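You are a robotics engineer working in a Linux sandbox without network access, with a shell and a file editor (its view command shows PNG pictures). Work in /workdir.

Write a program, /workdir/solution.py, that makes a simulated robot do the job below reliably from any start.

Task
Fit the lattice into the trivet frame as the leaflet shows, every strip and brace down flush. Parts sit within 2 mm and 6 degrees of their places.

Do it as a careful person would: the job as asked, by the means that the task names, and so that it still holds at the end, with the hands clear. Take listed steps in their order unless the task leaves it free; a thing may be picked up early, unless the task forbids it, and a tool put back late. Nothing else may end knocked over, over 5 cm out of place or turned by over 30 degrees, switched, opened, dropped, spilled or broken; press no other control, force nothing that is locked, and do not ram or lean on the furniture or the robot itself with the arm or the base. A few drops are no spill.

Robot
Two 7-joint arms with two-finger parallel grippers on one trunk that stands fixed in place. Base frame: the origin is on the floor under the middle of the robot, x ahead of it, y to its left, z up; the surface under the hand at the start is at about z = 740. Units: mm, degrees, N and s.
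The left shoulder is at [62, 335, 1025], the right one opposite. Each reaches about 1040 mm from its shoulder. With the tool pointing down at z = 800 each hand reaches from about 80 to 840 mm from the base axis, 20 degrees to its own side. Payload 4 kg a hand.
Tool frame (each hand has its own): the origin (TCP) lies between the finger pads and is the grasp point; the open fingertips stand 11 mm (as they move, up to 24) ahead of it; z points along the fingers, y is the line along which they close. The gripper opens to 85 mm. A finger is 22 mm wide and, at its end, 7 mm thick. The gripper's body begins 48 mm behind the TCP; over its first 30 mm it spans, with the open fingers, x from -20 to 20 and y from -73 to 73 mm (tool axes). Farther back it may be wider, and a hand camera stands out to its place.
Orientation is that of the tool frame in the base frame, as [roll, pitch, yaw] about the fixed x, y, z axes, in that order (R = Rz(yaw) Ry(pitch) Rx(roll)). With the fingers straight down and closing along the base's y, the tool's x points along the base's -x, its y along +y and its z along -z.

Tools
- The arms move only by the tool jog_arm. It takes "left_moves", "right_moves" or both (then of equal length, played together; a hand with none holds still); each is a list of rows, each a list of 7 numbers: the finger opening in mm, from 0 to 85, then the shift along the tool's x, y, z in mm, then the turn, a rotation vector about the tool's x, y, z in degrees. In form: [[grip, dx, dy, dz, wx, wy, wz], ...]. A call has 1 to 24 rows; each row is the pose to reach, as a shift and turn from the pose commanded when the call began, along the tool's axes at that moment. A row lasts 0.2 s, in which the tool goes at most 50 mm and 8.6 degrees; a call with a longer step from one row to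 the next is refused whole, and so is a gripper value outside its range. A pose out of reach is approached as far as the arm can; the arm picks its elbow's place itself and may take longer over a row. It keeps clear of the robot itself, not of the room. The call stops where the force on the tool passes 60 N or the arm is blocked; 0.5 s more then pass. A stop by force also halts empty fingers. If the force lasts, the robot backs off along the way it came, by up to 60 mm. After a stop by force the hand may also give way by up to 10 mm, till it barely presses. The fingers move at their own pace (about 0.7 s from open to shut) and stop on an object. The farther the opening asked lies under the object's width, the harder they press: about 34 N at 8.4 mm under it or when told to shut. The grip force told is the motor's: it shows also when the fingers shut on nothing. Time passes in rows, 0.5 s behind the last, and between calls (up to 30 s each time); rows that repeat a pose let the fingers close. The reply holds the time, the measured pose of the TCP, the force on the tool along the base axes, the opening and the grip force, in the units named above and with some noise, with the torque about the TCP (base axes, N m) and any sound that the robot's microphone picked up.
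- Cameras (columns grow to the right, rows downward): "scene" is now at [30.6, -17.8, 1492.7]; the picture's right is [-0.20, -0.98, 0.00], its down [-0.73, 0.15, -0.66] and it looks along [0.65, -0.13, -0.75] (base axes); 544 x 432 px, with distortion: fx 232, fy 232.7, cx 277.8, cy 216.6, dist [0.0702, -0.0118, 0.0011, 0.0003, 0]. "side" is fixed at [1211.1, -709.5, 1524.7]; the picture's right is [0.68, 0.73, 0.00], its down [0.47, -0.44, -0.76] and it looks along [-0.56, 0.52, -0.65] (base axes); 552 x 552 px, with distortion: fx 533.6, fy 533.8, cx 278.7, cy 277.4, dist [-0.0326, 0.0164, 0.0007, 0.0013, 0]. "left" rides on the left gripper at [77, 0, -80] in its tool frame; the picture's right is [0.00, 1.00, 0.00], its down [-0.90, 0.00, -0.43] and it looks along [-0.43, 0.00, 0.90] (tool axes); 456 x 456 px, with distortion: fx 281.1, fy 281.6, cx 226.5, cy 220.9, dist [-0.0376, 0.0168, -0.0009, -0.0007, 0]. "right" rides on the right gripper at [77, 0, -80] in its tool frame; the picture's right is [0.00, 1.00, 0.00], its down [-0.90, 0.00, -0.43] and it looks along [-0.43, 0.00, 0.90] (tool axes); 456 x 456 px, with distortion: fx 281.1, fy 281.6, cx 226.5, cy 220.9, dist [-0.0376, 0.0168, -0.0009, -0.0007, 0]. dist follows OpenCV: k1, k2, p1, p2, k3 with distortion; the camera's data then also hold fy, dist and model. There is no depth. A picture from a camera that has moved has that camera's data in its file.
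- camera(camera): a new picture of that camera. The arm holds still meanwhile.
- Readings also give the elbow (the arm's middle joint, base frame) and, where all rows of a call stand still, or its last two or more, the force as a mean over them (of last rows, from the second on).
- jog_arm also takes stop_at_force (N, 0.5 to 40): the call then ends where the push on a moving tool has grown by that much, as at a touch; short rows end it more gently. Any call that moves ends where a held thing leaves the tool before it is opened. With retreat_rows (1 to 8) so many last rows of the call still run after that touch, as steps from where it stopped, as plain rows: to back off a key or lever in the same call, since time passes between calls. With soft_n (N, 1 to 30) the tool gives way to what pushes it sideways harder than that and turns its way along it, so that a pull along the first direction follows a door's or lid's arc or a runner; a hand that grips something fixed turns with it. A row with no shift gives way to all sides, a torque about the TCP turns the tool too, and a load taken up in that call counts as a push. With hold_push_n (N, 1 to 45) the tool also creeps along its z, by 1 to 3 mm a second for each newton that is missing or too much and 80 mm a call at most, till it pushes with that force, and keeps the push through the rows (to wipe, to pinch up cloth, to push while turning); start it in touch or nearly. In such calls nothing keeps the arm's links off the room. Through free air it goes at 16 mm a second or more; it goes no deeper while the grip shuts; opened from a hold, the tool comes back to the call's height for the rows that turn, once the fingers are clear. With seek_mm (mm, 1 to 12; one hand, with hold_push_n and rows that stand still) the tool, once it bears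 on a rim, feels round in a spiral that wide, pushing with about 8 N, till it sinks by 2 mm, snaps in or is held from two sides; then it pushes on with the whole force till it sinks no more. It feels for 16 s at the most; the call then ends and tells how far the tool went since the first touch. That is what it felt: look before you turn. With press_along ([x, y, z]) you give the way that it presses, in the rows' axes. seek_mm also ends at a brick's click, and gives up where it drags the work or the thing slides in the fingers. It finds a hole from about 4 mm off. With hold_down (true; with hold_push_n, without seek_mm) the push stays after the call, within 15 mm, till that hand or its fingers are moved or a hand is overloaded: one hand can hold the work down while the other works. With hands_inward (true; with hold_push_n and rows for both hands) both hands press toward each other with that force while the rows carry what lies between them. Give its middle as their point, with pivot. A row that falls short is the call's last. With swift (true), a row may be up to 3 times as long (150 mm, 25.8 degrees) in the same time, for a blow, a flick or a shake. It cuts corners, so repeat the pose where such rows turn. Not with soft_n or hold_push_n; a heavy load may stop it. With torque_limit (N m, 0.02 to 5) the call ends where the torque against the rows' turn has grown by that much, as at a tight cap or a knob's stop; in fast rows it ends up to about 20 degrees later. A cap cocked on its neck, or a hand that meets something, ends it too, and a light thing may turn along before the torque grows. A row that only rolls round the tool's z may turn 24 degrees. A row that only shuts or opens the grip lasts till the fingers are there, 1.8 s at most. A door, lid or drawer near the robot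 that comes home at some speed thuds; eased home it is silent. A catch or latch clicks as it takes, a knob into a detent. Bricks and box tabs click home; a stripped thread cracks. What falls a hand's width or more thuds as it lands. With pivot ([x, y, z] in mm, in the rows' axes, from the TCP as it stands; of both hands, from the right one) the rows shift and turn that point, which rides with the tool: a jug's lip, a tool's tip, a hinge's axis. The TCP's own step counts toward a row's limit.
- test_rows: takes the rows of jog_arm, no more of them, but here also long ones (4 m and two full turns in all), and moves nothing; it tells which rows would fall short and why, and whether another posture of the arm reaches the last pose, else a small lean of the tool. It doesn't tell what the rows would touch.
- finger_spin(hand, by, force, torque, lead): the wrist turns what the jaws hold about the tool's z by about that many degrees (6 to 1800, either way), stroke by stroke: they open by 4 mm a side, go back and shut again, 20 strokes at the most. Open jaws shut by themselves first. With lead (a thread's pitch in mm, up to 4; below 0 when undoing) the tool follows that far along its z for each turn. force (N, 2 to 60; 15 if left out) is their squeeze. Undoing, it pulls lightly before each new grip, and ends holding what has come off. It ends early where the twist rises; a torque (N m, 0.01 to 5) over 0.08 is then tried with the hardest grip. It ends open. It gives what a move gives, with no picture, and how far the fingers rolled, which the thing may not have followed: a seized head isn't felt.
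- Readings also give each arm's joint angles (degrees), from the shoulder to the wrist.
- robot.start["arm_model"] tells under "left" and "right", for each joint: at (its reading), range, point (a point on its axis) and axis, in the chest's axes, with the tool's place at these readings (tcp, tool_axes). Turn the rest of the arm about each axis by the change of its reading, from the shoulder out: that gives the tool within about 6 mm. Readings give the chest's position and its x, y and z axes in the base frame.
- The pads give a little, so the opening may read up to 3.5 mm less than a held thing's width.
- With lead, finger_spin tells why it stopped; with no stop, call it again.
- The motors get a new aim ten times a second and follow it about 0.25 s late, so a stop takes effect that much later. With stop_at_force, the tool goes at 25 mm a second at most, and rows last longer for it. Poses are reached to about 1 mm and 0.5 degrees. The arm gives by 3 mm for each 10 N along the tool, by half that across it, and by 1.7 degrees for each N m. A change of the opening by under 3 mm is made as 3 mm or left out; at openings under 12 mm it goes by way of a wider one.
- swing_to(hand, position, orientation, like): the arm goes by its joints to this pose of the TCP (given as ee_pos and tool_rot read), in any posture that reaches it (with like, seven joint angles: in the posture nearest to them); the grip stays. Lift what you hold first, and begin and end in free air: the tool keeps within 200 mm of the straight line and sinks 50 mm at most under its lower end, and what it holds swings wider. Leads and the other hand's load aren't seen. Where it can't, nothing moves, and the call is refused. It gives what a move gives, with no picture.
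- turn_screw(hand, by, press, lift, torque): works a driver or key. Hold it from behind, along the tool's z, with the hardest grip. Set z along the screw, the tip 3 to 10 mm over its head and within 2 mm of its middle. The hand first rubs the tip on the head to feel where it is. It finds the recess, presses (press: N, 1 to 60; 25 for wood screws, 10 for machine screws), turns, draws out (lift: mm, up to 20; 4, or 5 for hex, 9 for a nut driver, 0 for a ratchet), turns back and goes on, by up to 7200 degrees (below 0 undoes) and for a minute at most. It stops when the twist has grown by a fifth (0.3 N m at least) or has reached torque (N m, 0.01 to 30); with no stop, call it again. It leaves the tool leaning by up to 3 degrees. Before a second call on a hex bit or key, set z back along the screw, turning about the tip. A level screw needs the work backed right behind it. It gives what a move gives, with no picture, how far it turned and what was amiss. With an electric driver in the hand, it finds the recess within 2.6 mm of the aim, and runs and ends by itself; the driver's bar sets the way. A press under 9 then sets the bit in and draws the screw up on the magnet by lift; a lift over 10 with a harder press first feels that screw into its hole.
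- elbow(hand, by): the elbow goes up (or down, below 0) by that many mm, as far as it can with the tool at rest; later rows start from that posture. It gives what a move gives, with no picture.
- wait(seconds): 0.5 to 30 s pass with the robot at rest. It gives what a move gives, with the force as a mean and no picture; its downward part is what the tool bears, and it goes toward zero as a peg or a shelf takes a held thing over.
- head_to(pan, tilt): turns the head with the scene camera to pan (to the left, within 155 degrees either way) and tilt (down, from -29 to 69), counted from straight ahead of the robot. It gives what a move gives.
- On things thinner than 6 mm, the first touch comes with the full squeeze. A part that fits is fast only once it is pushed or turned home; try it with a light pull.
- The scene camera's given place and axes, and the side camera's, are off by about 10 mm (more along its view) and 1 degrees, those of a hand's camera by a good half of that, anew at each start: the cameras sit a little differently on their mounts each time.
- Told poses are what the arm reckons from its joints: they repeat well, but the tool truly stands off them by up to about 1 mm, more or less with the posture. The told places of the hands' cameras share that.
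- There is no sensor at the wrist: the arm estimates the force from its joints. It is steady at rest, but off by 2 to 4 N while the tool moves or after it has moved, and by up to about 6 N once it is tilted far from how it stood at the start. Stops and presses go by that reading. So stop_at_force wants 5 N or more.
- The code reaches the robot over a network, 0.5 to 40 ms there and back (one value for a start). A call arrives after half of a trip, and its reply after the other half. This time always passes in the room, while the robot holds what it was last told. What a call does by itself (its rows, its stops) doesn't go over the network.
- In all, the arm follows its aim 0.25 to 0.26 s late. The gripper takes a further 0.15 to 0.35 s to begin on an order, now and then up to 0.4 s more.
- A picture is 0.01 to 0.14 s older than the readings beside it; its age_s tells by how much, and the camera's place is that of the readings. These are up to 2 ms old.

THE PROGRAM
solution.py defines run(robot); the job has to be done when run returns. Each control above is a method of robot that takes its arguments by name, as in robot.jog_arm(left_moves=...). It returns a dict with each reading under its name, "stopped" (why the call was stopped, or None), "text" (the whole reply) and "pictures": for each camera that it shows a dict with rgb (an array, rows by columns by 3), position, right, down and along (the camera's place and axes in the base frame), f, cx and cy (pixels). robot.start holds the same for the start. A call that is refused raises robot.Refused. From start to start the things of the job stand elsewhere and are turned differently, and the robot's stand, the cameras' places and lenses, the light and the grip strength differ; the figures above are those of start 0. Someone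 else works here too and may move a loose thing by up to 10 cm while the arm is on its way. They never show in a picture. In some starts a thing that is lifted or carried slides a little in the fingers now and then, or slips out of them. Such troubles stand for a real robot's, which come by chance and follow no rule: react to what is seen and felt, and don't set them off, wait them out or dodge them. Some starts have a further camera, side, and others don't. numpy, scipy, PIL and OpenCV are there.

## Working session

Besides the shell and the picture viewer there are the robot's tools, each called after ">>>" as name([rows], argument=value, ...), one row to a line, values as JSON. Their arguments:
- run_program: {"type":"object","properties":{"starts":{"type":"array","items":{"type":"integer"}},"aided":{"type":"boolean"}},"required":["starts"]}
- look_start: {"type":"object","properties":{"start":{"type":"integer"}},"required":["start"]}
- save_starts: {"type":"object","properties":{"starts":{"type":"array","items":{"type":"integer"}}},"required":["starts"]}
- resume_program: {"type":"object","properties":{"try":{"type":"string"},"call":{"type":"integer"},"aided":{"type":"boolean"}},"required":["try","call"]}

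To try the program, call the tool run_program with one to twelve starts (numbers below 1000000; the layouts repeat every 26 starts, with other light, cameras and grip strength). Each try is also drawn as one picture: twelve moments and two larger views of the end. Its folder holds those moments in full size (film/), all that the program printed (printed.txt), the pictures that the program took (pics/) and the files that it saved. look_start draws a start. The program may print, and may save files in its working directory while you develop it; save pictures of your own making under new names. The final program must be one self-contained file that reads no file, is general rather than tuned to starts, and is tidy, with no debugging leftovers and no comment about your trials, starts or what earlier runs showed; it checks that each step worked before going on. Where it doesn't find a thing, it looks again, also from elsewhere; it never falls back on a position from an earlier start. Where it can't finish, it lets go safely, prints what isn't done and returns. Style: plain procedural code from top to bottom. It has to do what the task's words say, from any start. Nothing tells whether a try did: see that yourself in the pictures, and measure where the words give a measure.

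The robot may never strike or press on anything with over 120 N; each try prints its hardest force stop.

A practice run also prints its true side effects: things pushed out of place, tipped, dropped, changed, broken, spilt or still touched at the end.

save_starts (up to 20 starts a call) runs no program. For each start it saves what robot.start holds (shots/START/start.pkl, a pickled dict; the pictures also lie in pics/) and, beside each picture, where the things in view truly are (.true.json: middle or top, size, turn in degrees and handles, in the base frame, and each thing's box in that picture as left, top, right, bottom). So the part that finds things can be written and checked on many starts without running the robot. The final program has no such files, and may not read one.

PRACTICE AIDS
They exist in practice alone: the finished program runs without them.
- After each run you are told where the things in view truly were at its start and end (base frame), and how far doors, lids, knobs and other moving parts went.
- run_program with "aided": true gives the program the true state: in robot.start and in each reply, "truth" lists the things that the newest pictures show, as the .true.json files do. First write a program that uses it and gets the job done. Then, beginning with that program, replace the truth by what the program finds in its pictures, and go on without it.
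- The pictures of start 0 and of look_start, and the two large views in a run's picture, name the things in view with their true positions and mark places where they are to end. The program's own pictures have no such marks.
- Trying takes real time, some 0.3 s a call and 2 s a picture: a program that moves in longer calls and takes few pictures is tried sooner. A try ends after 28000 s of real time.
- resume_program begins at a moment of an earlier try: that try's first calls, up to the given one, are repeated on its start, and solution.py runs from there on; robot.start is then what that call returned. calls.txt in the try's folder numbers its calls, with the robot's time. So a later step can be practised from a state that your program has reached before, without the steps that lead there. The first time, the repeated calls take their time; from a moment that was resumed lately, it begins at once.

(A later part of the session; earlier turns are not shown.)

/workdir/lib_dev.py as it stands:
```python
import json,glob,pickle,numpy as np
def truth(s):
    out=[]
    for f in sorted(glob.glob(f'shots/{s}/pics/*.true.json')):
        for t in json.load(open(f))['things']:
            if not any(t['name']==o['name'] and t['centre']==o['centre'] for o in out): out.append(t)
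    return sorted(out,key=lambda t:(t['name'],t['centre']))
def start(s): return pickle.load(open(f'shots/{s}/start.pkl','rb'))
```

View /workdir/v.png

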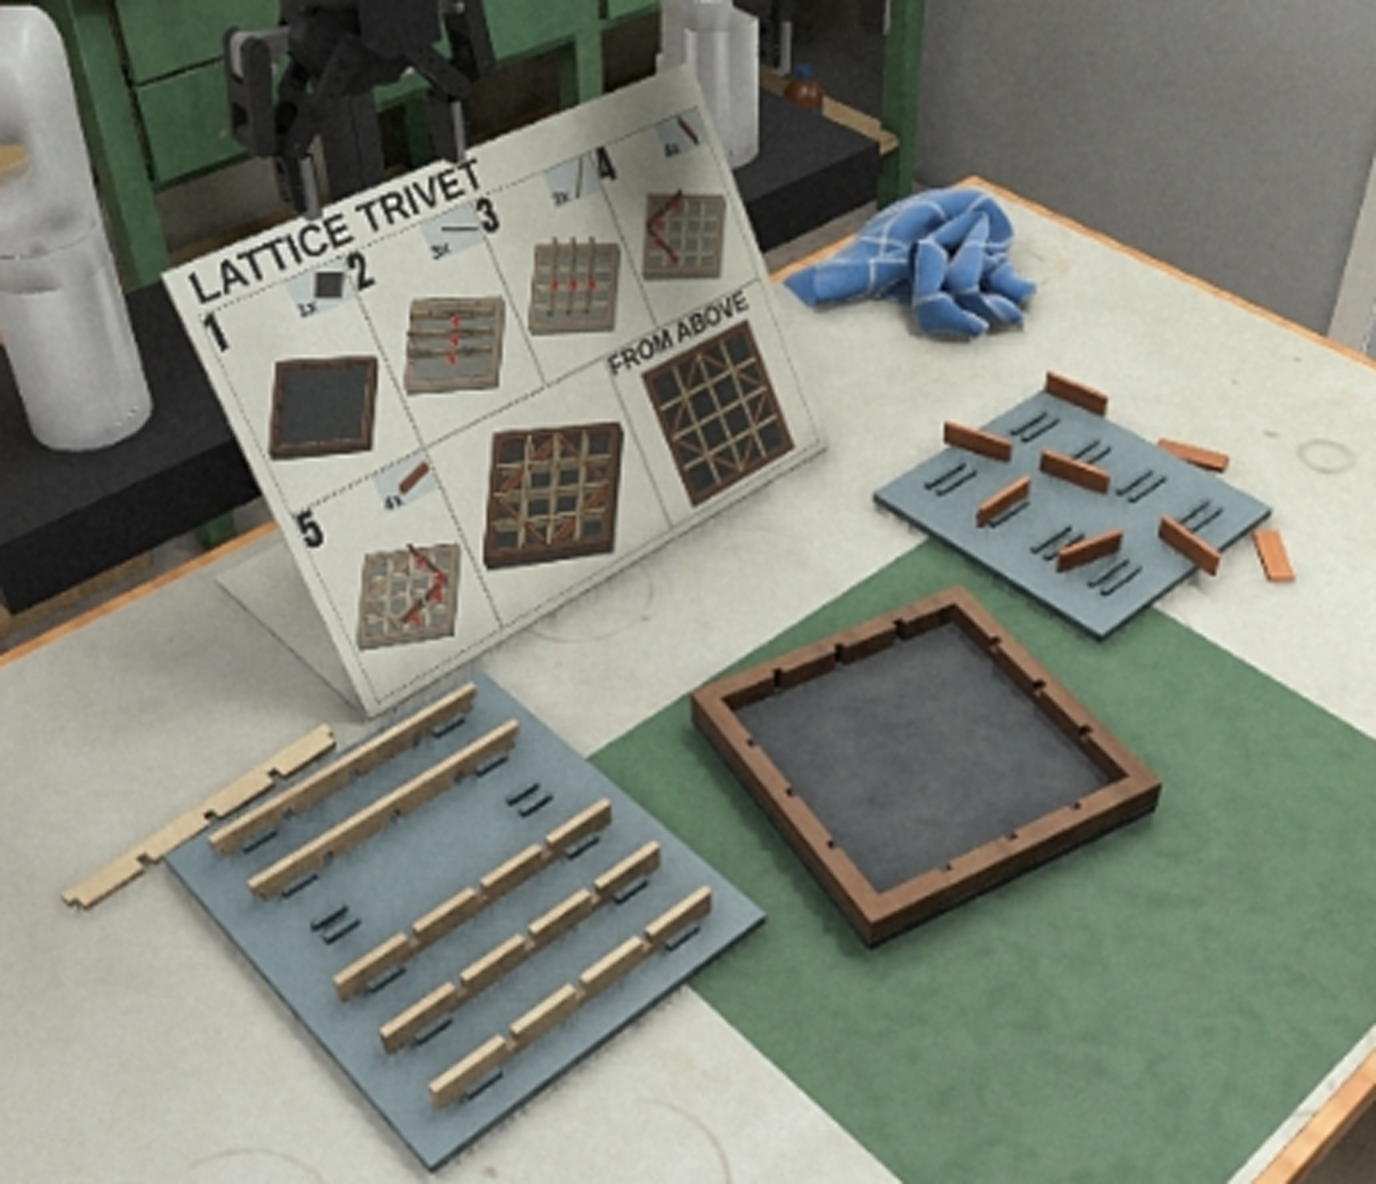

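```bash
cd /workdir; python3 -c "
from lib_dev import *
for s in range(9,26):
    print('==',s)
    T=truth(s)
    for n in sorted(set(t['name'] for t in T)):
      print('  ',n[:7],' '.join('(%d,%d,%d y%d t%d)'%(*t['centre'],t['yaw'],t['tilt']) for t in T if t['name']==n and not (t['yaw']==90 and t['tilt']==0 and 'strip' in n)))
print(set((t['name'],tuple(t['size'])) for s in range(26) for t in truth(s)))
"
python3 -c "
from lib_dev import *
import cv2
for k in range(3):
  ims=[]
  for s in range(k*9,min(26,k*9+9)):
    im=start(s)['pictures']['side']['rgb'].copy()
    im=cv2.resize(im,(552,552))
    cv2.putText(im,str(s),(10,40),0,1.3,(255,0,0),3)
    ims.append(im)
  while len(ims)<9: ims.append(ims[0]*0)
  cv2.imwrite(f'm{k}.png',np.vstack([np.hstack(ims[i*3:i*3+3]) for i in range(3)])[...,::-1])
"
```

```text
== 9
   bearer  
   cherry  (587,359,760 y17 t0) (614,225,750 y-100 t93) (635,388,760 y90 t0) (656,315,760 y-112 t0) (660,454,749 y-11 t0) (685,388,760 y90 t0) (737,434,760 y36 t0) (780,373,749 y161 t95)
   cross s 
   trivet  (702,64,754 y85 t0)
   trivet  (396,151,873 y88 t0)
== 10
   bearer  
   cherry  (538,171,742 y87 t90) (570,334,760 y82 t0) (608,199,760 y117 t0) (637,256,760 y9 t0) (661,196,760 y78 t0) (729,350,749 y7 t0) (757,236,760 y165 t0) (785,276,742 y62 t90)
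   cross s 
   strip b 
   trivet  (683,-23,754 y-7 t0)
== 11
   bearer  
   cherry  (571,153,760 y8 t0) (625,136,759 y97 t24) (645,339,760 y12 t0) (679,241,760 y147 t0) (710,312,760 y-100 t0) (735,288,760 y90 t0) (767,358,742 y-1 t90) (772,245,749 y-81 t0)
   cross s (601,-340,760 y-88 t0)
   trivet  (793,-19,754 y-155 t0)
   trivet  (399,-11,873 y90 t0)
== 12
   bearer  
   cherry  (529,288,742 y-43 t90) (561,91,760 y3 t0) (615,303,749 y-23 t0) (635,142,760 y90 t0) (654,198,760 y-88 t0) (687,274,760 y152 t0) (717,160,760 y107 t0) (759,252,760 y-46 t0)
   cross s (670,-212,749 y5 t0)
   trivet  (689,-53,754 y-12 t0)
   trivet  (392,-40,873 y92 t0)
== 13
   bearer  
   cherry  (572,330,760 y95 t0) (611,367,760 y156 t0) (618,289,760 y-114 t0) (692,295,760 y-169 t0) (721,344,760 y95 t0) (735,210,760 y-20 t0) (754,382,749 y-88 t0) (759,305,749 y-87 t0)
   cross s 
   trivet  (689,34,754 y-19 t0)
   trivet  (399,78,873 y90 t0)
== 14
   bearer  (495,295,760 y-90 t0) (539,295,760 y-90 t0) (597,234,760 y-82 t0)
   cherry  (464,-205,742 y-119 t90) (466,-318,755 y11 t15) (514,-268,760 y92 t0) (547,-220,760 y-100 t0) (579,-334,760 y3 t0) (602,-249,760 y161 t0) (665,-288,760 y-90 t0) (708,-182,742 y-92 t90)
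   cross s (671,295,760 y-90 t0) (715,295,760 y-90 t0) (735,353,760 y-92 t0)
   strip b (605,295,748 y-90 t0)
   trivet  (564,7,754 y-2 t0)
== 15
   bearer  
   cherry  (539,306,742 y67 t90) (589,393,760 y88 t0) (603,325,760 y-53 t0) (667,359,760 y88 t0) (687,295,760 y88 t0) (704,454,742 y-176 t90) (722,376,760 y128 t0) (775,324,749 y80 t0)
   cross s 
   trivet  (730,58,754 y11 t0)
   trivet  (393,81,873 y89 t0)
== 16
   bearer  
   brace b (660,240,748 y90 t0)
   cherry  (567,244,753 y-48 t90) (585,355,749 y169 t0) (606,305,760 y-56 t0) (642,225,760 y1 t0) (662,355,749 y-4 t0) (685,192,760 y90 t0) (750,318,760 y-86 t0) (779,243,742 y-78 t90)
   cross s (534,-202,760 y-89 t0)
   trivet  (761,-23,754 y-60 t0)
== 17
   bearer  
   cherry  (535,283,742 y-64 t90) (538,223,742 y85 t90) (607,183,760 y97 t0) (655,275,760 y36 t0) (664,188,760 y110 t0) (724,264,760 y76 t0) (756,307,749 y58 t98) (768,145,749 y90 t0)
   cross s (491,-295,743 y-96 t90) (547,-222,759 y-89 t7)
   trivet  (765,-78,754 y-114 t0)
   trivet  (394,-58,873 y88 t0)
== 18
   bearer  
   brace b (660,290,748 y90 t0)
   cherry  (588,376,760 y83 t0) (634,412,742 y32 t90) (635,242,760 y90 t0) (636,292,760 y-175 t0) (685,242,760 y90 t0) (751,173,749 y-77 t93) (779,375,742 y108 t90) (788,267,742 y-53 t90)
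   cross s (493,-322,743 y-95 t90)
   trivet  (790,6,754 y82 t0)
== 19
   bearer  
   cherry  (537,180,742 y-109 t90) (591,253,742 y-3 t90) (609,188,760 y76 t0) (635,188,760 y90 t0) (680,147,760 y12 t0) (685,92,760 y90 t0) (733,221,760 y164 t0) (748,157,760 y-154 t0)
   cross s (534,-349,760 y-91 t0) (608,-410,760 y-91 t0)
   strip b 
   trivet  (759,-130,754 y-164 t0)
== 20
   bearer  
   cherry  (610,248,760 y89 t0) (636,284,760 y90 t0) (650,130,749 y-1 t0) (668,295,760 y58 t0) (685,188,760 y90 t0) (727,322,760 y180 t0) (746,164,760 y14 t0) (764,266,760 y108 t0)
   cross s (605,-264,757 y-82 t90)
   trivet  (797,-33,754 y-78 t0)
   trivet  (392,-123,873 y92 t0)
== 21
   bearer  
   cherry  (528,267,742 y108 t90) (542,136,742 y-76 t90) (606,182,760 y55 t0) (638,289,749 y-15 t0) (655,221,760 y-90 t0) (708,275,760 y77 t0) (738,188,760 y-24 t0) (764,259,760 y162 t0)
   cross s 
   trivet  (659,-64,754 y76 t0)
   trivet  (388,-69,873 y91 t0)
== 22
   bearer  
   cherry  (556,177,760 y130 t0) (588,65,760 y37 t0) (600,136,760 y-85 t0) (635,188,760 y90 t0) (666,134,760 y4 t0) (688,217,760 y-161 t0) (720,249,749 y178 t0) (753,91,760 y-92 t0)
   cross s (497,-456,758 y-41 t8) (661,-272,749 y178 t0)
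   trivet  (730,-111,754 y-86 t0)
   trivet  (390,-41,873 y89 t0)
== 23
   bearer  
   cherry  (581,229,760 y-16 t0) (596,320,760 y155 t0) (684,347,760 y86 t0) (694,300,760 y179 t0) (704,185,742 y-4 t90) (727,380,760 y-35 t0) (757,321,760 y48 t0) (776,400,749 y99 t0)
   cross s (552,-328,760 y-95 t0)
   trivet  (765,39,754 y166 t0)
   trivet  (396,49,873 y89 t0)
== 24
   bearer  (660,-271,760 y-74 t0)
   cherry  (556,235,760 y50 t0) (612,361,748 y130 t99) (617,247,760 y-100 t0) (663,308,760 y88 t0) (691,161,760 y12 t0) (707,333,760 y-76 t0) (735,192,760 y90 t0) (780,186,742 y80 t90)
   cross s 
   trivet  (720,-19,754 y-74 t0)
   trivet  (392,-6,873 y89 t0)
== 25
   bearer  
   cherry  (590,211,742 y-101 t90) (711,69,742 y-160 t90) (741,176,760 y173 t0) (741,318,749 y132 t180) (761,233,760 y-104 t0) (785,142,760 y90 t0) (809,255,760 y98 t0) (828,150,749 y86 t0)
   cross s (546,-399,758 y-128 t9)
   trivet  (709,-91,754 y96 t0)
   trivet  (444,-66,873 y91 t0)
{('trivet leaflet', (420.0, 193.0, 265.0)), ('cherry brace', (56.0, 5.0, 18.0)), ('cross strip', (187.0, 6.0, 18.0)), ('trivet frame', (206.0, 206.0, 28.0)), ('brace board', (200.0, 210.0, 16.0)), ('strip board', (230.0, 270.0, 17.0)), ('bearer strip', (187.0, 6.0, 18.0))}
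```

View /workdir/m0.png

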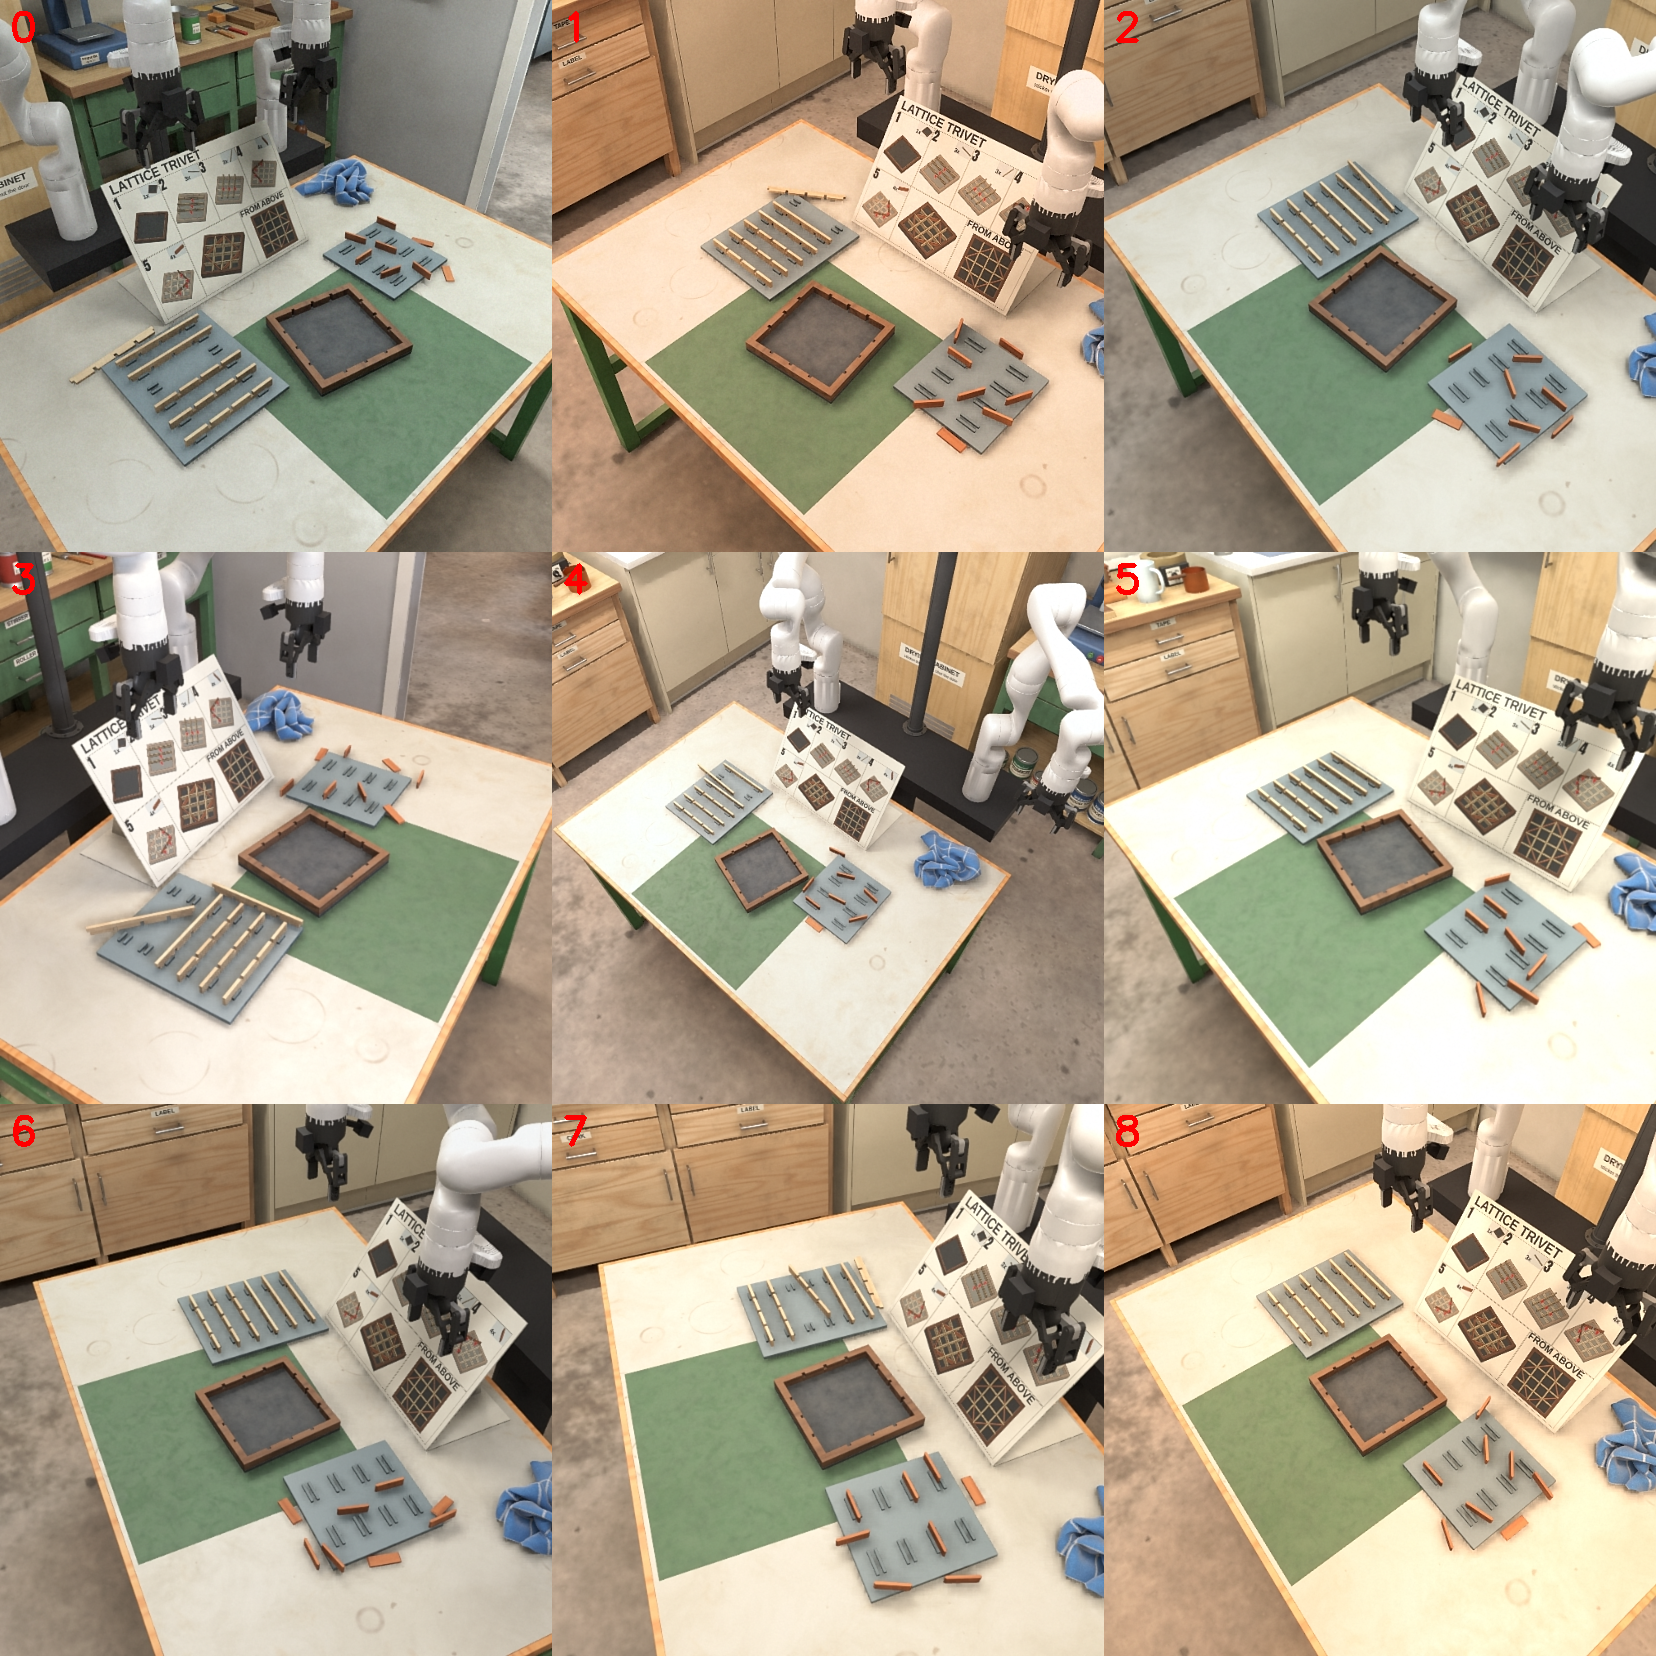

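View /workdir/m1.png

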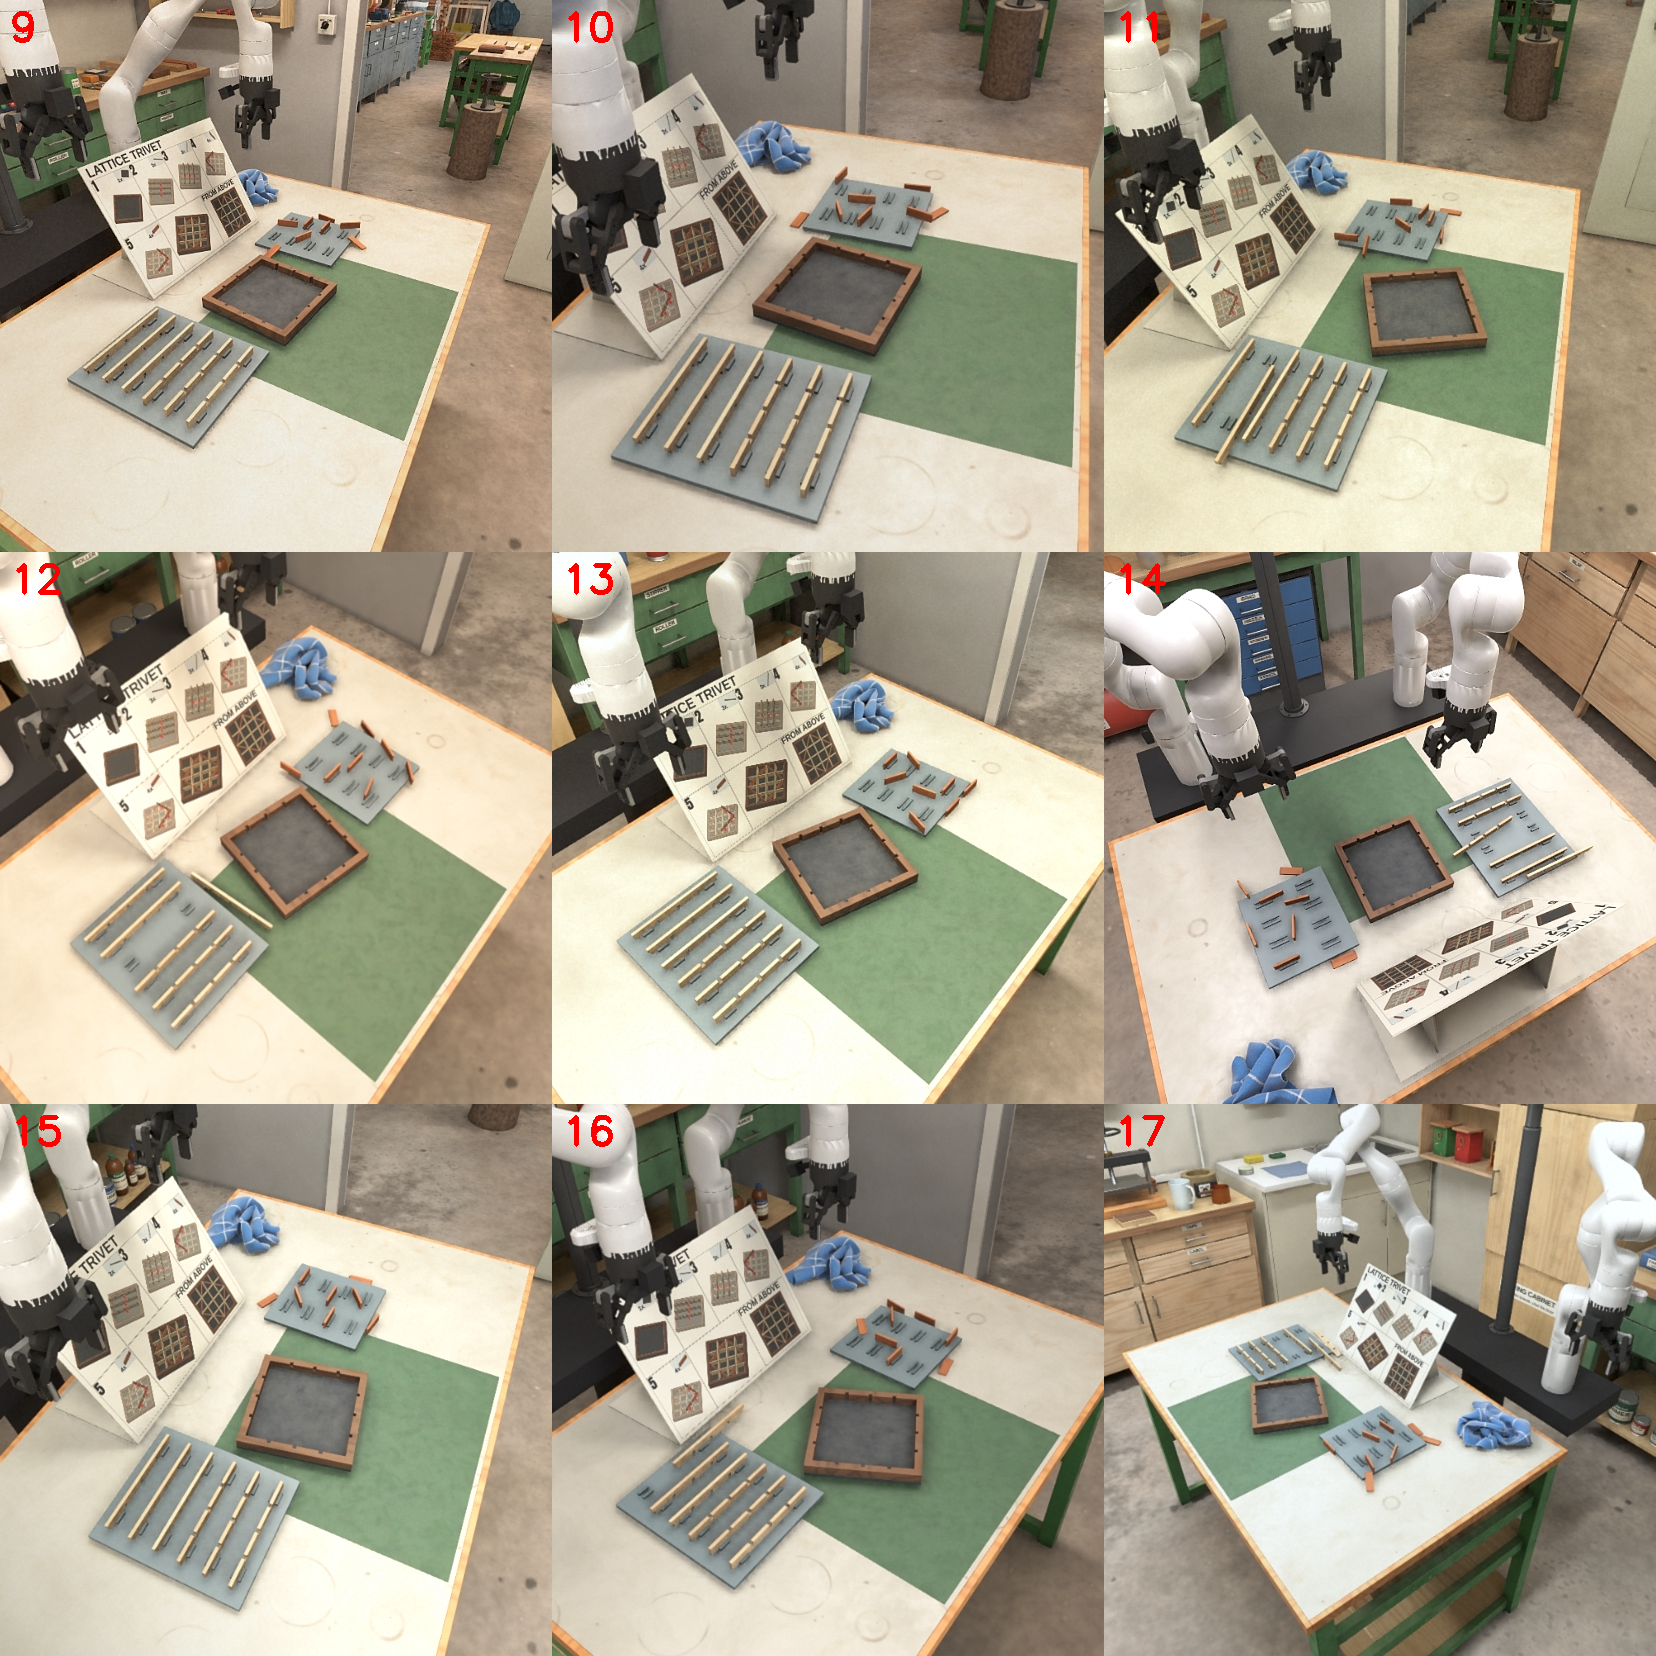

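View /workdir/m2.png

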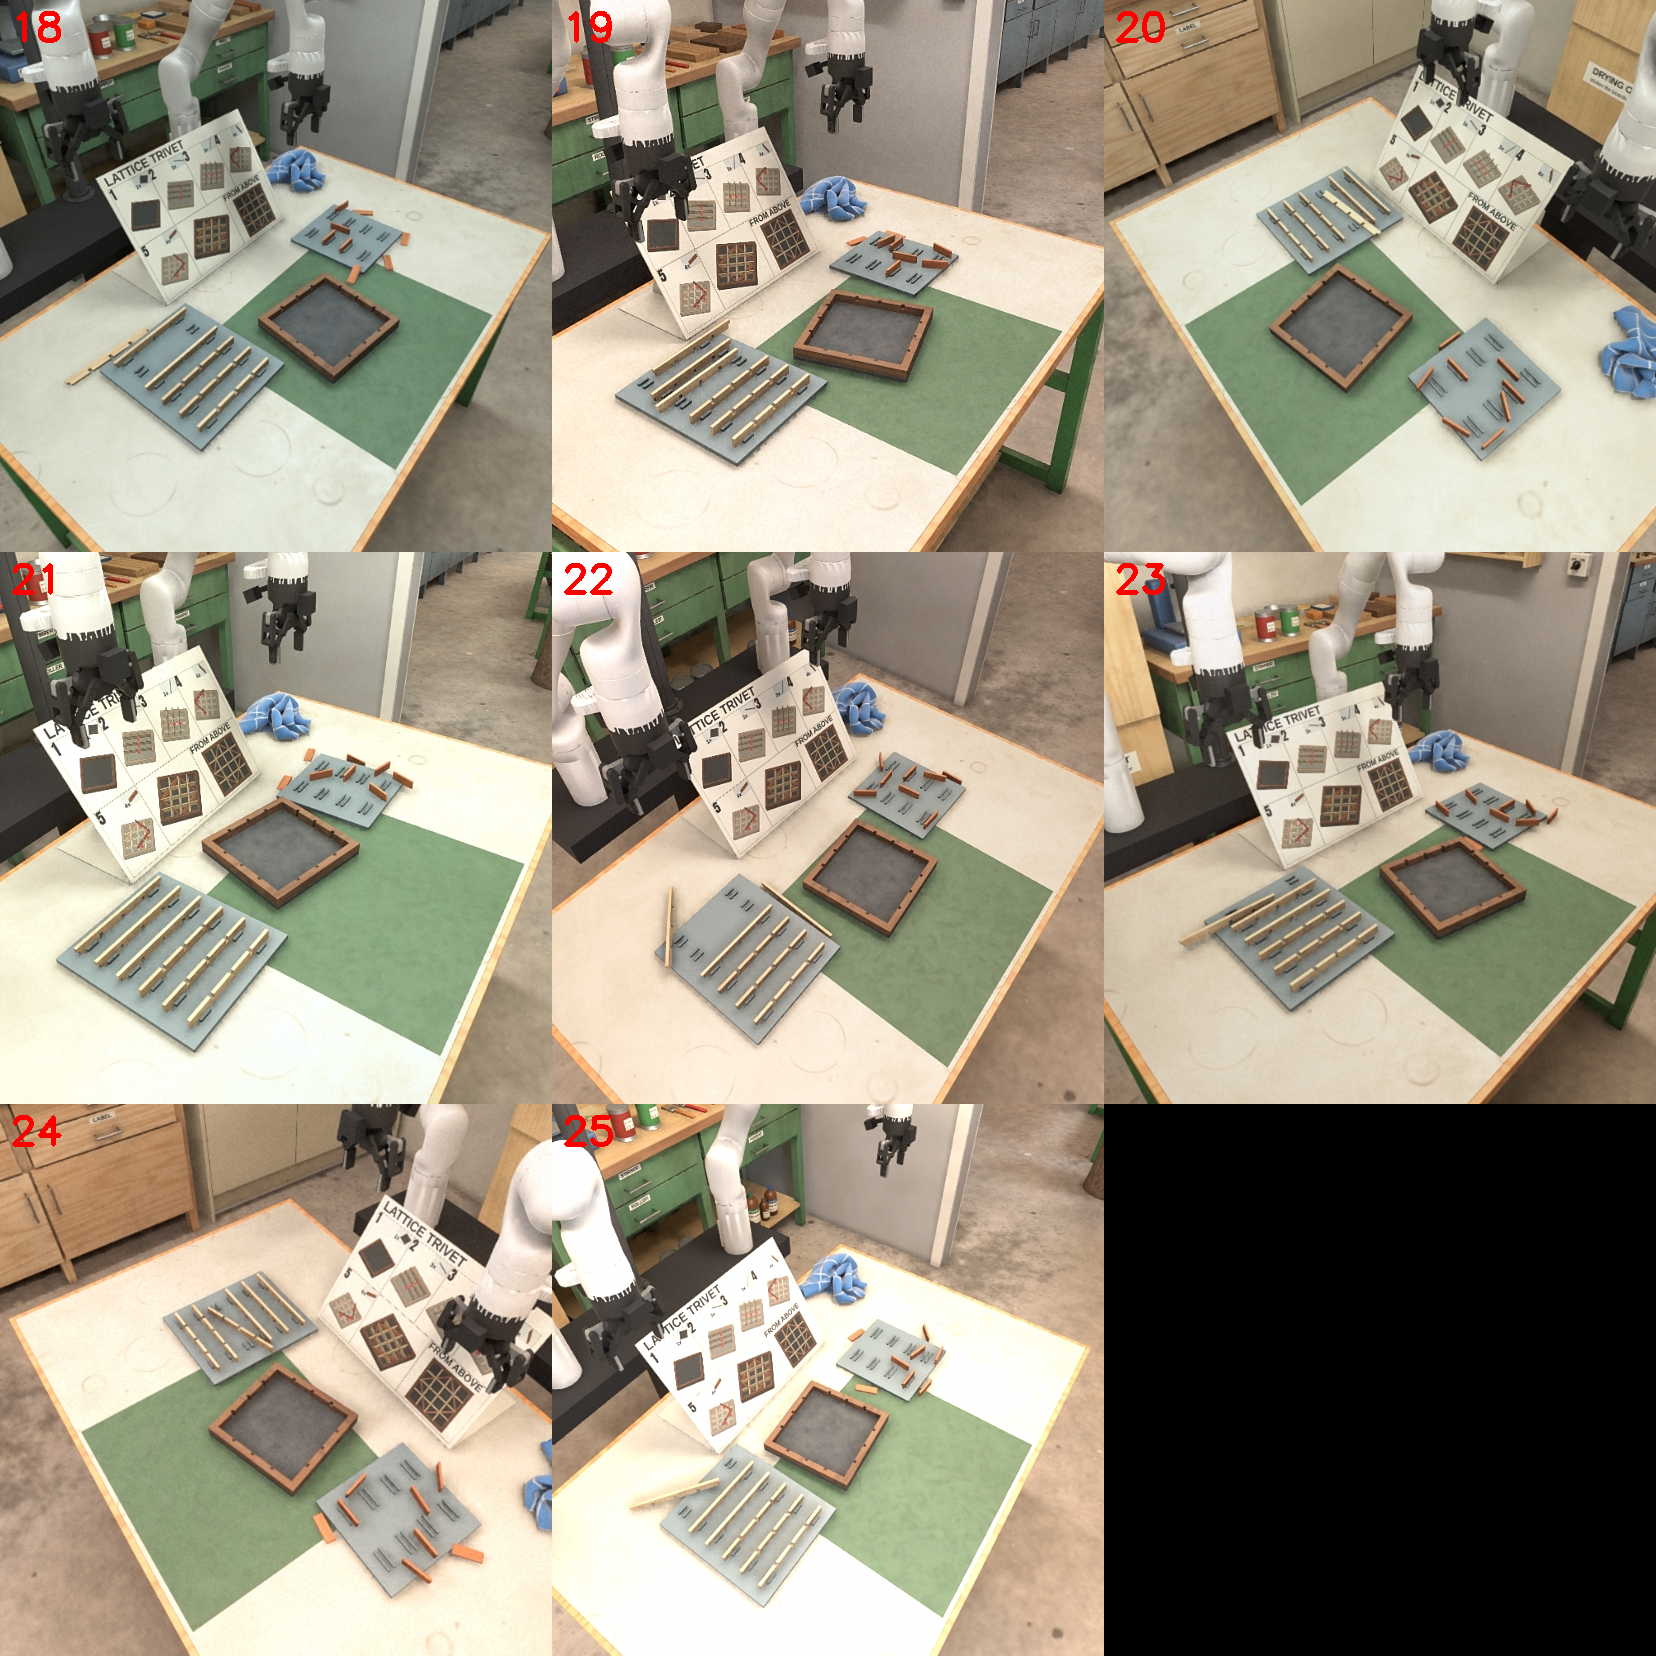

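```bash
cd /workdir; cat >> lib_dev.py <<'E'
import cv2
def proj(p,P):
    P=np.asarray(P,float); d=P-p['position']
    x=d@p['right']/(d@p['along']); y=d@p['down']/(d@p['along'])
    k1,k2,p1,p2,k3=p['dist']; r=x*x+y*y; f=1+k1*r+k2*r*r+k3*r**3
    return np.stack([p['cx']+p['f']*(x*f+2*p1*x*y+p2*(r+2*x*x)),p['cy']+p['fy']*(y*f+p1*(r+2*y*y)+2*p2*x*y)],-1)
def warp(p,o,u,v,w,h,s=1):
    U,V=np.meshgrid(np.arange(int(w*s))/s,np.arange(int(h*s))/s)
    P=np.array(o)+U[...,None]*np.array(u)+V[...,None]*np.array(v)
    m=proj(p,P).astype(np.float32)
    return cv2.remap(p['rgb'],m[...,0],m[...,1],cv2.INTER_CUBIC)
E
python3 -c "
from lib_dev import *
ims=[]
for s in range(26):
    T=truth(s); L=[t for t in T if 'leaflet' in t['name']]
    if not L: continue
    L=L[0]; a=np.radians(L['yaw']); u=np.array([np.cos(a),np.sin(a),0]); n=np.array([u[1],-u[0],0])
    c=np.array(L['centre']); bot=c+n*96; bot[2]=740
    t=np.radians(27); up=-n*np.sin(t)+np.array([0,0,np.cos(t)])
    im=warp(start(s)['pictures']['side'],bot+up*160+u*50,u,-up,170,170,1.8)
    cv2.putText(im,str(s),(5,25),0,.9,(255,0,0),2)
    ims.append(im)
while len(ims)%5: ims.append(ims[0]*0)
cv2.imwrite('v.png',np.vstack([np.hstack(ims[i:i+5]) for i in range(0,len(ims),5)])[...,::-1])
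"
```

```text
(no output)
```

View /workdir/v.png

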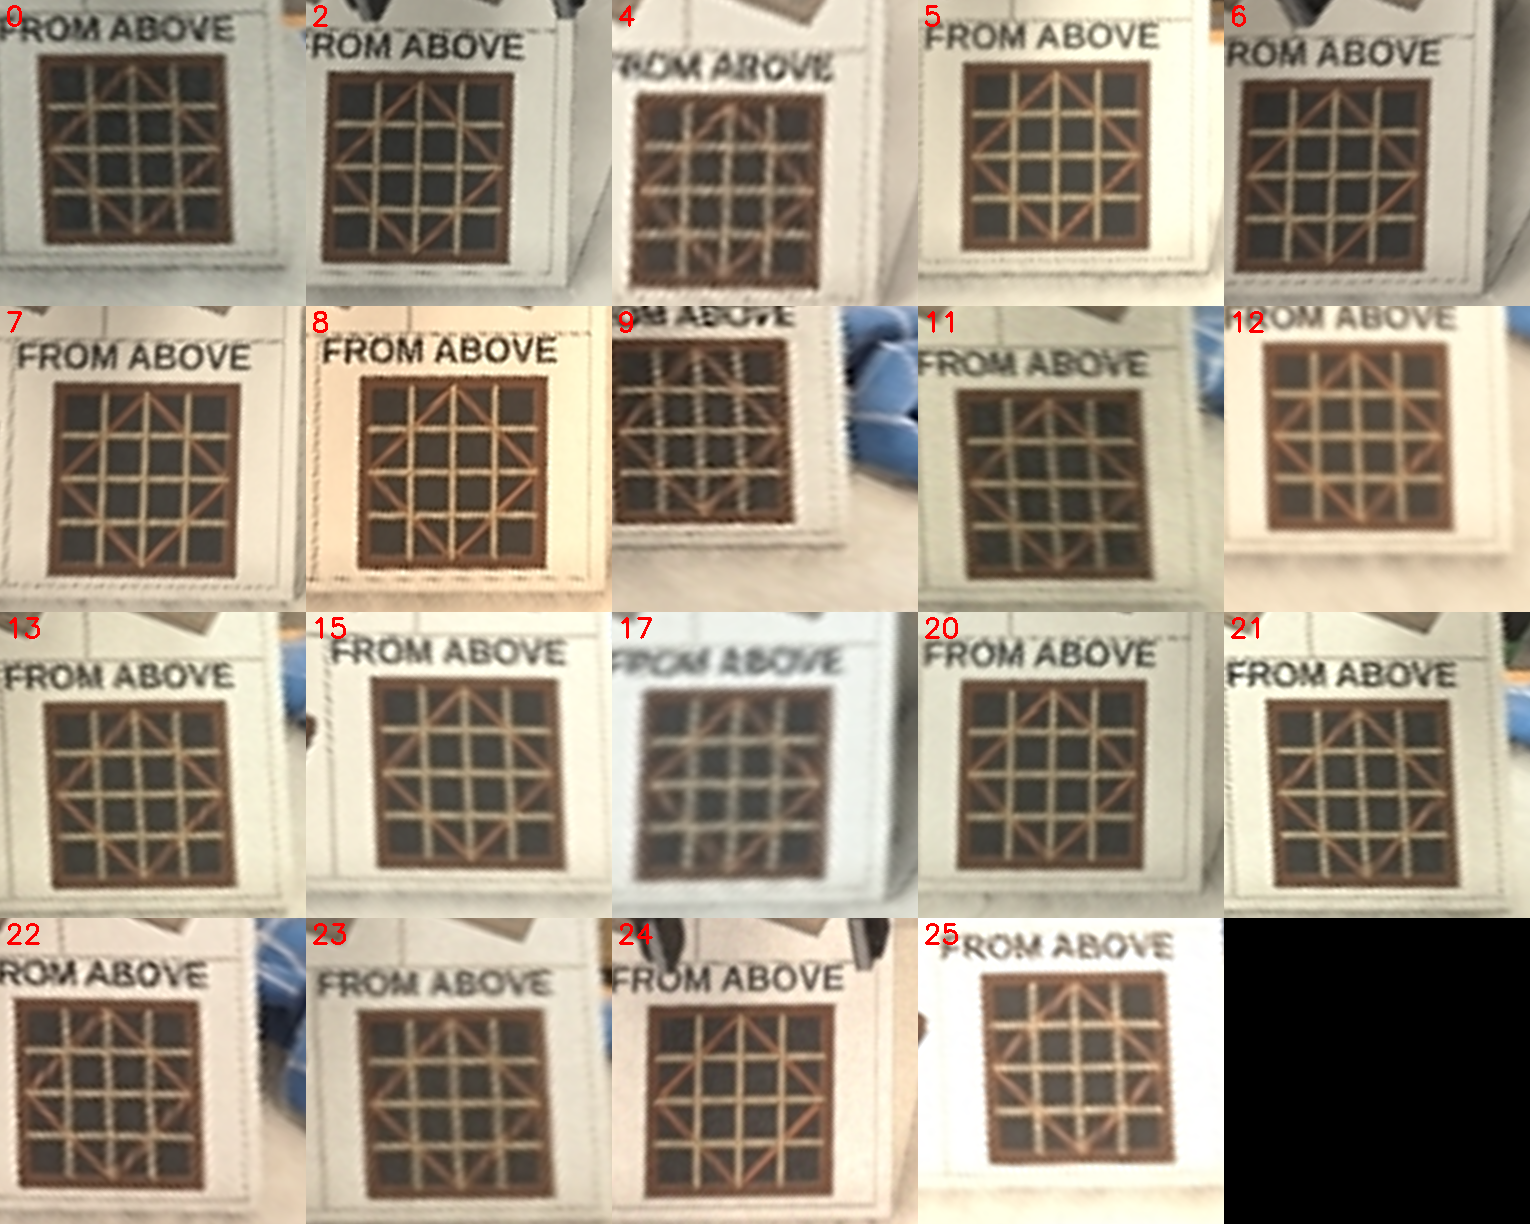

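```bash
cd /workdir; cat > base0.py <<'E'
import numpy as np, pickle, time
from scipy.spatial.transform import Rotation as Rot
S={}
LOG=[]
def note(r):
    S.update({k:v for k,v in r.items() if k!='pictures'}); return r
def pose(h):
    return np.array(S[h+'_ee_pos'],float), Rot.from_euler('xyz',S[h+'_tool_rot'],degrees=True).as_matrix()
def down(yaw,tilt=0):
    return Rot.from_euler('z',yaw,degrees=True).as_matrix()@np.diag([-1.,1,-1])@Rot.from_euler('y',tilt,degrees=True).as_matrix()
G={'left':85,'right':85}
def move(robot,h,p,R,grip=None,step=40,**kw):
    if grip is not None: G[h]=grip
    for _ in range(4):
        p0,R0=pose(h)
        d=R0.T@(np.array(p)-p0); w=Rot.from_matrix(R0.T@R).as_rotvec(degrees=True)
        n=int(max(np.linalg.norm(d)/step,np.linalg.norm(w)/8))+1
        rows=[[G[h],*(d*i/n),*(w*i/n)] for i in range(1,min(n,24)+1)]
        t=time.time()
        r=note(getattr(robot,'jog_arm')(**{h+'_moves':[[float(x) for x in q] for q in rows]},**kw))
        if n<=24 or r['stopped']: break
    p1,R1=pose(h)
    print('move',h,np.round(p,1),'err',np.round(p1-p,2),np.round(Rot.from_matrix(R.T@R1).as_rotvec(degrees=True),2),r['stopped'],list(r['pictures']),'t',round(time.time()-t,2),S['clock'],S[h+'_joint angles'])
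    return r
def snap(robot,h,tag=''):
    t=time.time()
    r=note(robot.camera(camera=h)); p=dict(r['pictures'][h]); p['hand']=h; p['tag']=tag; p['state']={k:v for k,v in r.items() if k not in('pictures','text')}
    LOG.append(p); pickle.dump(LOG,open('log.pkl','wb')); print('snap',len(LOG)-1,tag,round(time.time()-t,2),r['clock'])
    return p
E
cat base0.py > solution.py; cat >> solution.py <<'E'
def run(robot):
    note(robot.start)
    r=move(robot,'right',[640,-276,1050],down(0))
    print(r['text'])
    move(robot,'right',[740,-129,900],down(0)); r=snap(robot,'right')
    print(S['text'])
    move(robot,'right',[740,-129,830],down(-13)); snap(robot,'right')
    move(robot,'right',[800,-140,810],down(-13)); snap(robot,'right')
    move(robot,'right',[750,-190,810],down(-103)); snap(robot,'right')
    move(robot,'right',[750,-190,810],down(-103),grip=10); snap(robot,'right')
    move(robot,'right',[750,-190,900],down(-50),grip=85); snap(robot,'right')
    move(robot,'right',[650,-395,900],down(0)); snap(robot,'right')
    move(robot,'right',[690,-420,810],down(0)); snap(robot,'right')
    move(robot,'right',[550,-480,810],down(0)); snap(robot,'right')
    move(robot,'right',[520,-490,800],down(-90)); snap(robot,'right')
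    move(robot,'left',[620,170,1040],down(0)); snap(robot,'left')
    move(robot,'left',[660,170,900],down(0)); snap(robot,'left')
    move(robot,'left',[720,130,800],down(0)); snap(robot,'left')
    move(robot,'left',[790,190,790],down(0)); snap(robot,'left')
E
```

```text
(no output)
```

>>> run_program(starts=[0])

```text
start 0: the program crashed; ended at 4 s after 3 calls; force stops 0; side effects: none; picture: runs/003_start0/film.png
truly, at the start (base frame, mm): trivet frame middle [755.0, -129.0, 754.0], turned 167.0 degrees; bearer strip middle [755.0, -395.0, 760.0], turned 90.0 degrees; cross strip middle [494.0, -472.0, 743.0], turned -86.0 degrees; bearer strip middle [711.0, -395.0, 760.0], turned 90.0 degrees; cross strip middle [579.0, -395.0, 760.0], turned 90.0 degrees; bearer strip middle [667.0, -395.0, 760.0], turned 90.0 degrees; cross strip middle [535.0, -395.0, 760.0], turned 90.0 degrees; cherry brace middle [711.0, 94.0, 760.0], turned 75.0 degrees; cherry brace middle [791.0, 203.0, 742.0], turned 137.0 degrees; cherry brace middle [635.0, 92.0, 760.0], turned 90.0 degrees; cherry brace middle [574.0, 133.0, 760.0], turned -163.0 degrees; cherry brace middle [754.0, 149.0, 760.0], turned -8.0 degrees; cherry brace middle [647.0, 157.0, 760.0], turned -167.0 degrees; cherry brace middle [682.0, 258.0, 742.0], turned -158.0 degrees; cherry brace middle [585.0, 237.0, 760.0], turned -173.0 degrees; trivet leaflet middle [395.0, -147.0, 873.0], turned 91.0 degrees
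truly, at the end (base frame, mm): trivet frame middle [755.0, -129.0, 754.0], turned 167.0 degrees; bearer strip middle [755.0, -395.0, 760.0], turned 90.0 degrees; cross strip middle [494.0, -472.0, 743.0], turned -86.0 degrees; bearer strip middle [711.0, -395.0, 760.0], turned 90.0 degrees; cross strip middle [579.0, -395.0, 760.0], turned 90.0 degrees; bearer strip middle [667.0, -395.0, 760.0], turned 90.0 degrees; cross strip middle [535.0, -395.0, 760.0], turned 90.0 degrees; cherry brace middle [711.0, 94.0, 760.0], turned 75.0 degrees; cherry brace middle [791.0, 203.0, 742.0], turned 137.0 degrees; cherry brace middle [635.0, 92.0, 760.0], turned 90.0 degrees; cherry brace middle [574.0, 133.0, 760.0], turned -163.0 degrees; cherry brace middle [754.0, 149.0, 760.0], turned -8.0 degrees; cherry brace middle [647.0, 157.0, 760.0], turned -167.0 degrees; cherry brace middle [682.0, 258.0, 742.0], turned -158.0 degrees; cherry brace middle [585.0, 237.0, 760.0], turned -173.0 degrees; brace board middle [660.0, 140.0, 748.0], turned 90.0 degrees
move right [ 640 -276 1050] err [ 0.  -0.2 -1.4] [0.  0.1 0. ] None [] t 0.95 1.7 [-14.4, 49.7, -60.9, 47.3, 42.5, 99.7, 153.8]
clock: 1.7
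left_ee_pos: [452.7, 81.1, 1054.4]
left_tool_rot: [-179.9, 0.0, 179.9]
left_contact_force: [-0.4, 0.2, -0.2]
left_wrist_torque: [-0.04, -0.06, -0.05]
left_grip_width: 85.2
left_finger_force: 0.0
left_joint angles: [18.1, 23.2, -21.7, 77.4, 8.4, 80.9, 140.6]
left_elbow: [217.1, 284.9, 1412.2]
right_ee_pos: [640.0, -276.2, 1048.6]
right_tool_rot: [-180.0, -0.1, 180.0]
right_contact_force: [-0.6, -0.6, 0.5]
right_wrist_torque: [0.1, -0.08, 0.02]
right_grip_width: 85.2
right_finger_force: 0.0
right_joint angles: [-14.4, 49.7, -60.9, 47.3, 42.5, 99.7, 153.8]
right_elbow: [365.0, -416.9, 1301.0]
right joints allow a turn about the tool's z of: [360.0, -20.0]
chest position: [0.0, -0.0, 1024.8]
chest axes: [[1.0, 0.0001, 0.0], [-0.0001, 1.0, 0.0], [0.0, 0.0, 1.0]]
head pan, tilt: [-11.7, 48.5]
move right [ 740 -129  900] err [ 0.1 -0.5  1.3] [0. 0. 0.] None [] t 1.03 3.7 [14.0, 73.9, -50.6, 7.9, 49.2, 101.0, 159.7]
Traceback (most recent call last):
  File "solution.py", line 34, in run
    move(robot,'right',[740,-129,900],down(0)); r=snap(robot,'right')
                                                  ~~~~^^^^^^^^^^^^^^^
  File "solution.py", line 28, in snap
    LOG.append(p); pickle.dump(LOG,open('log.pkl','wb')); print('snap',len(LOG)-1,tag,round(time.time()-t,2),r['clock'])
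                                                                                                             ~^^^^^^^^^
KeyError: 'clock'
```

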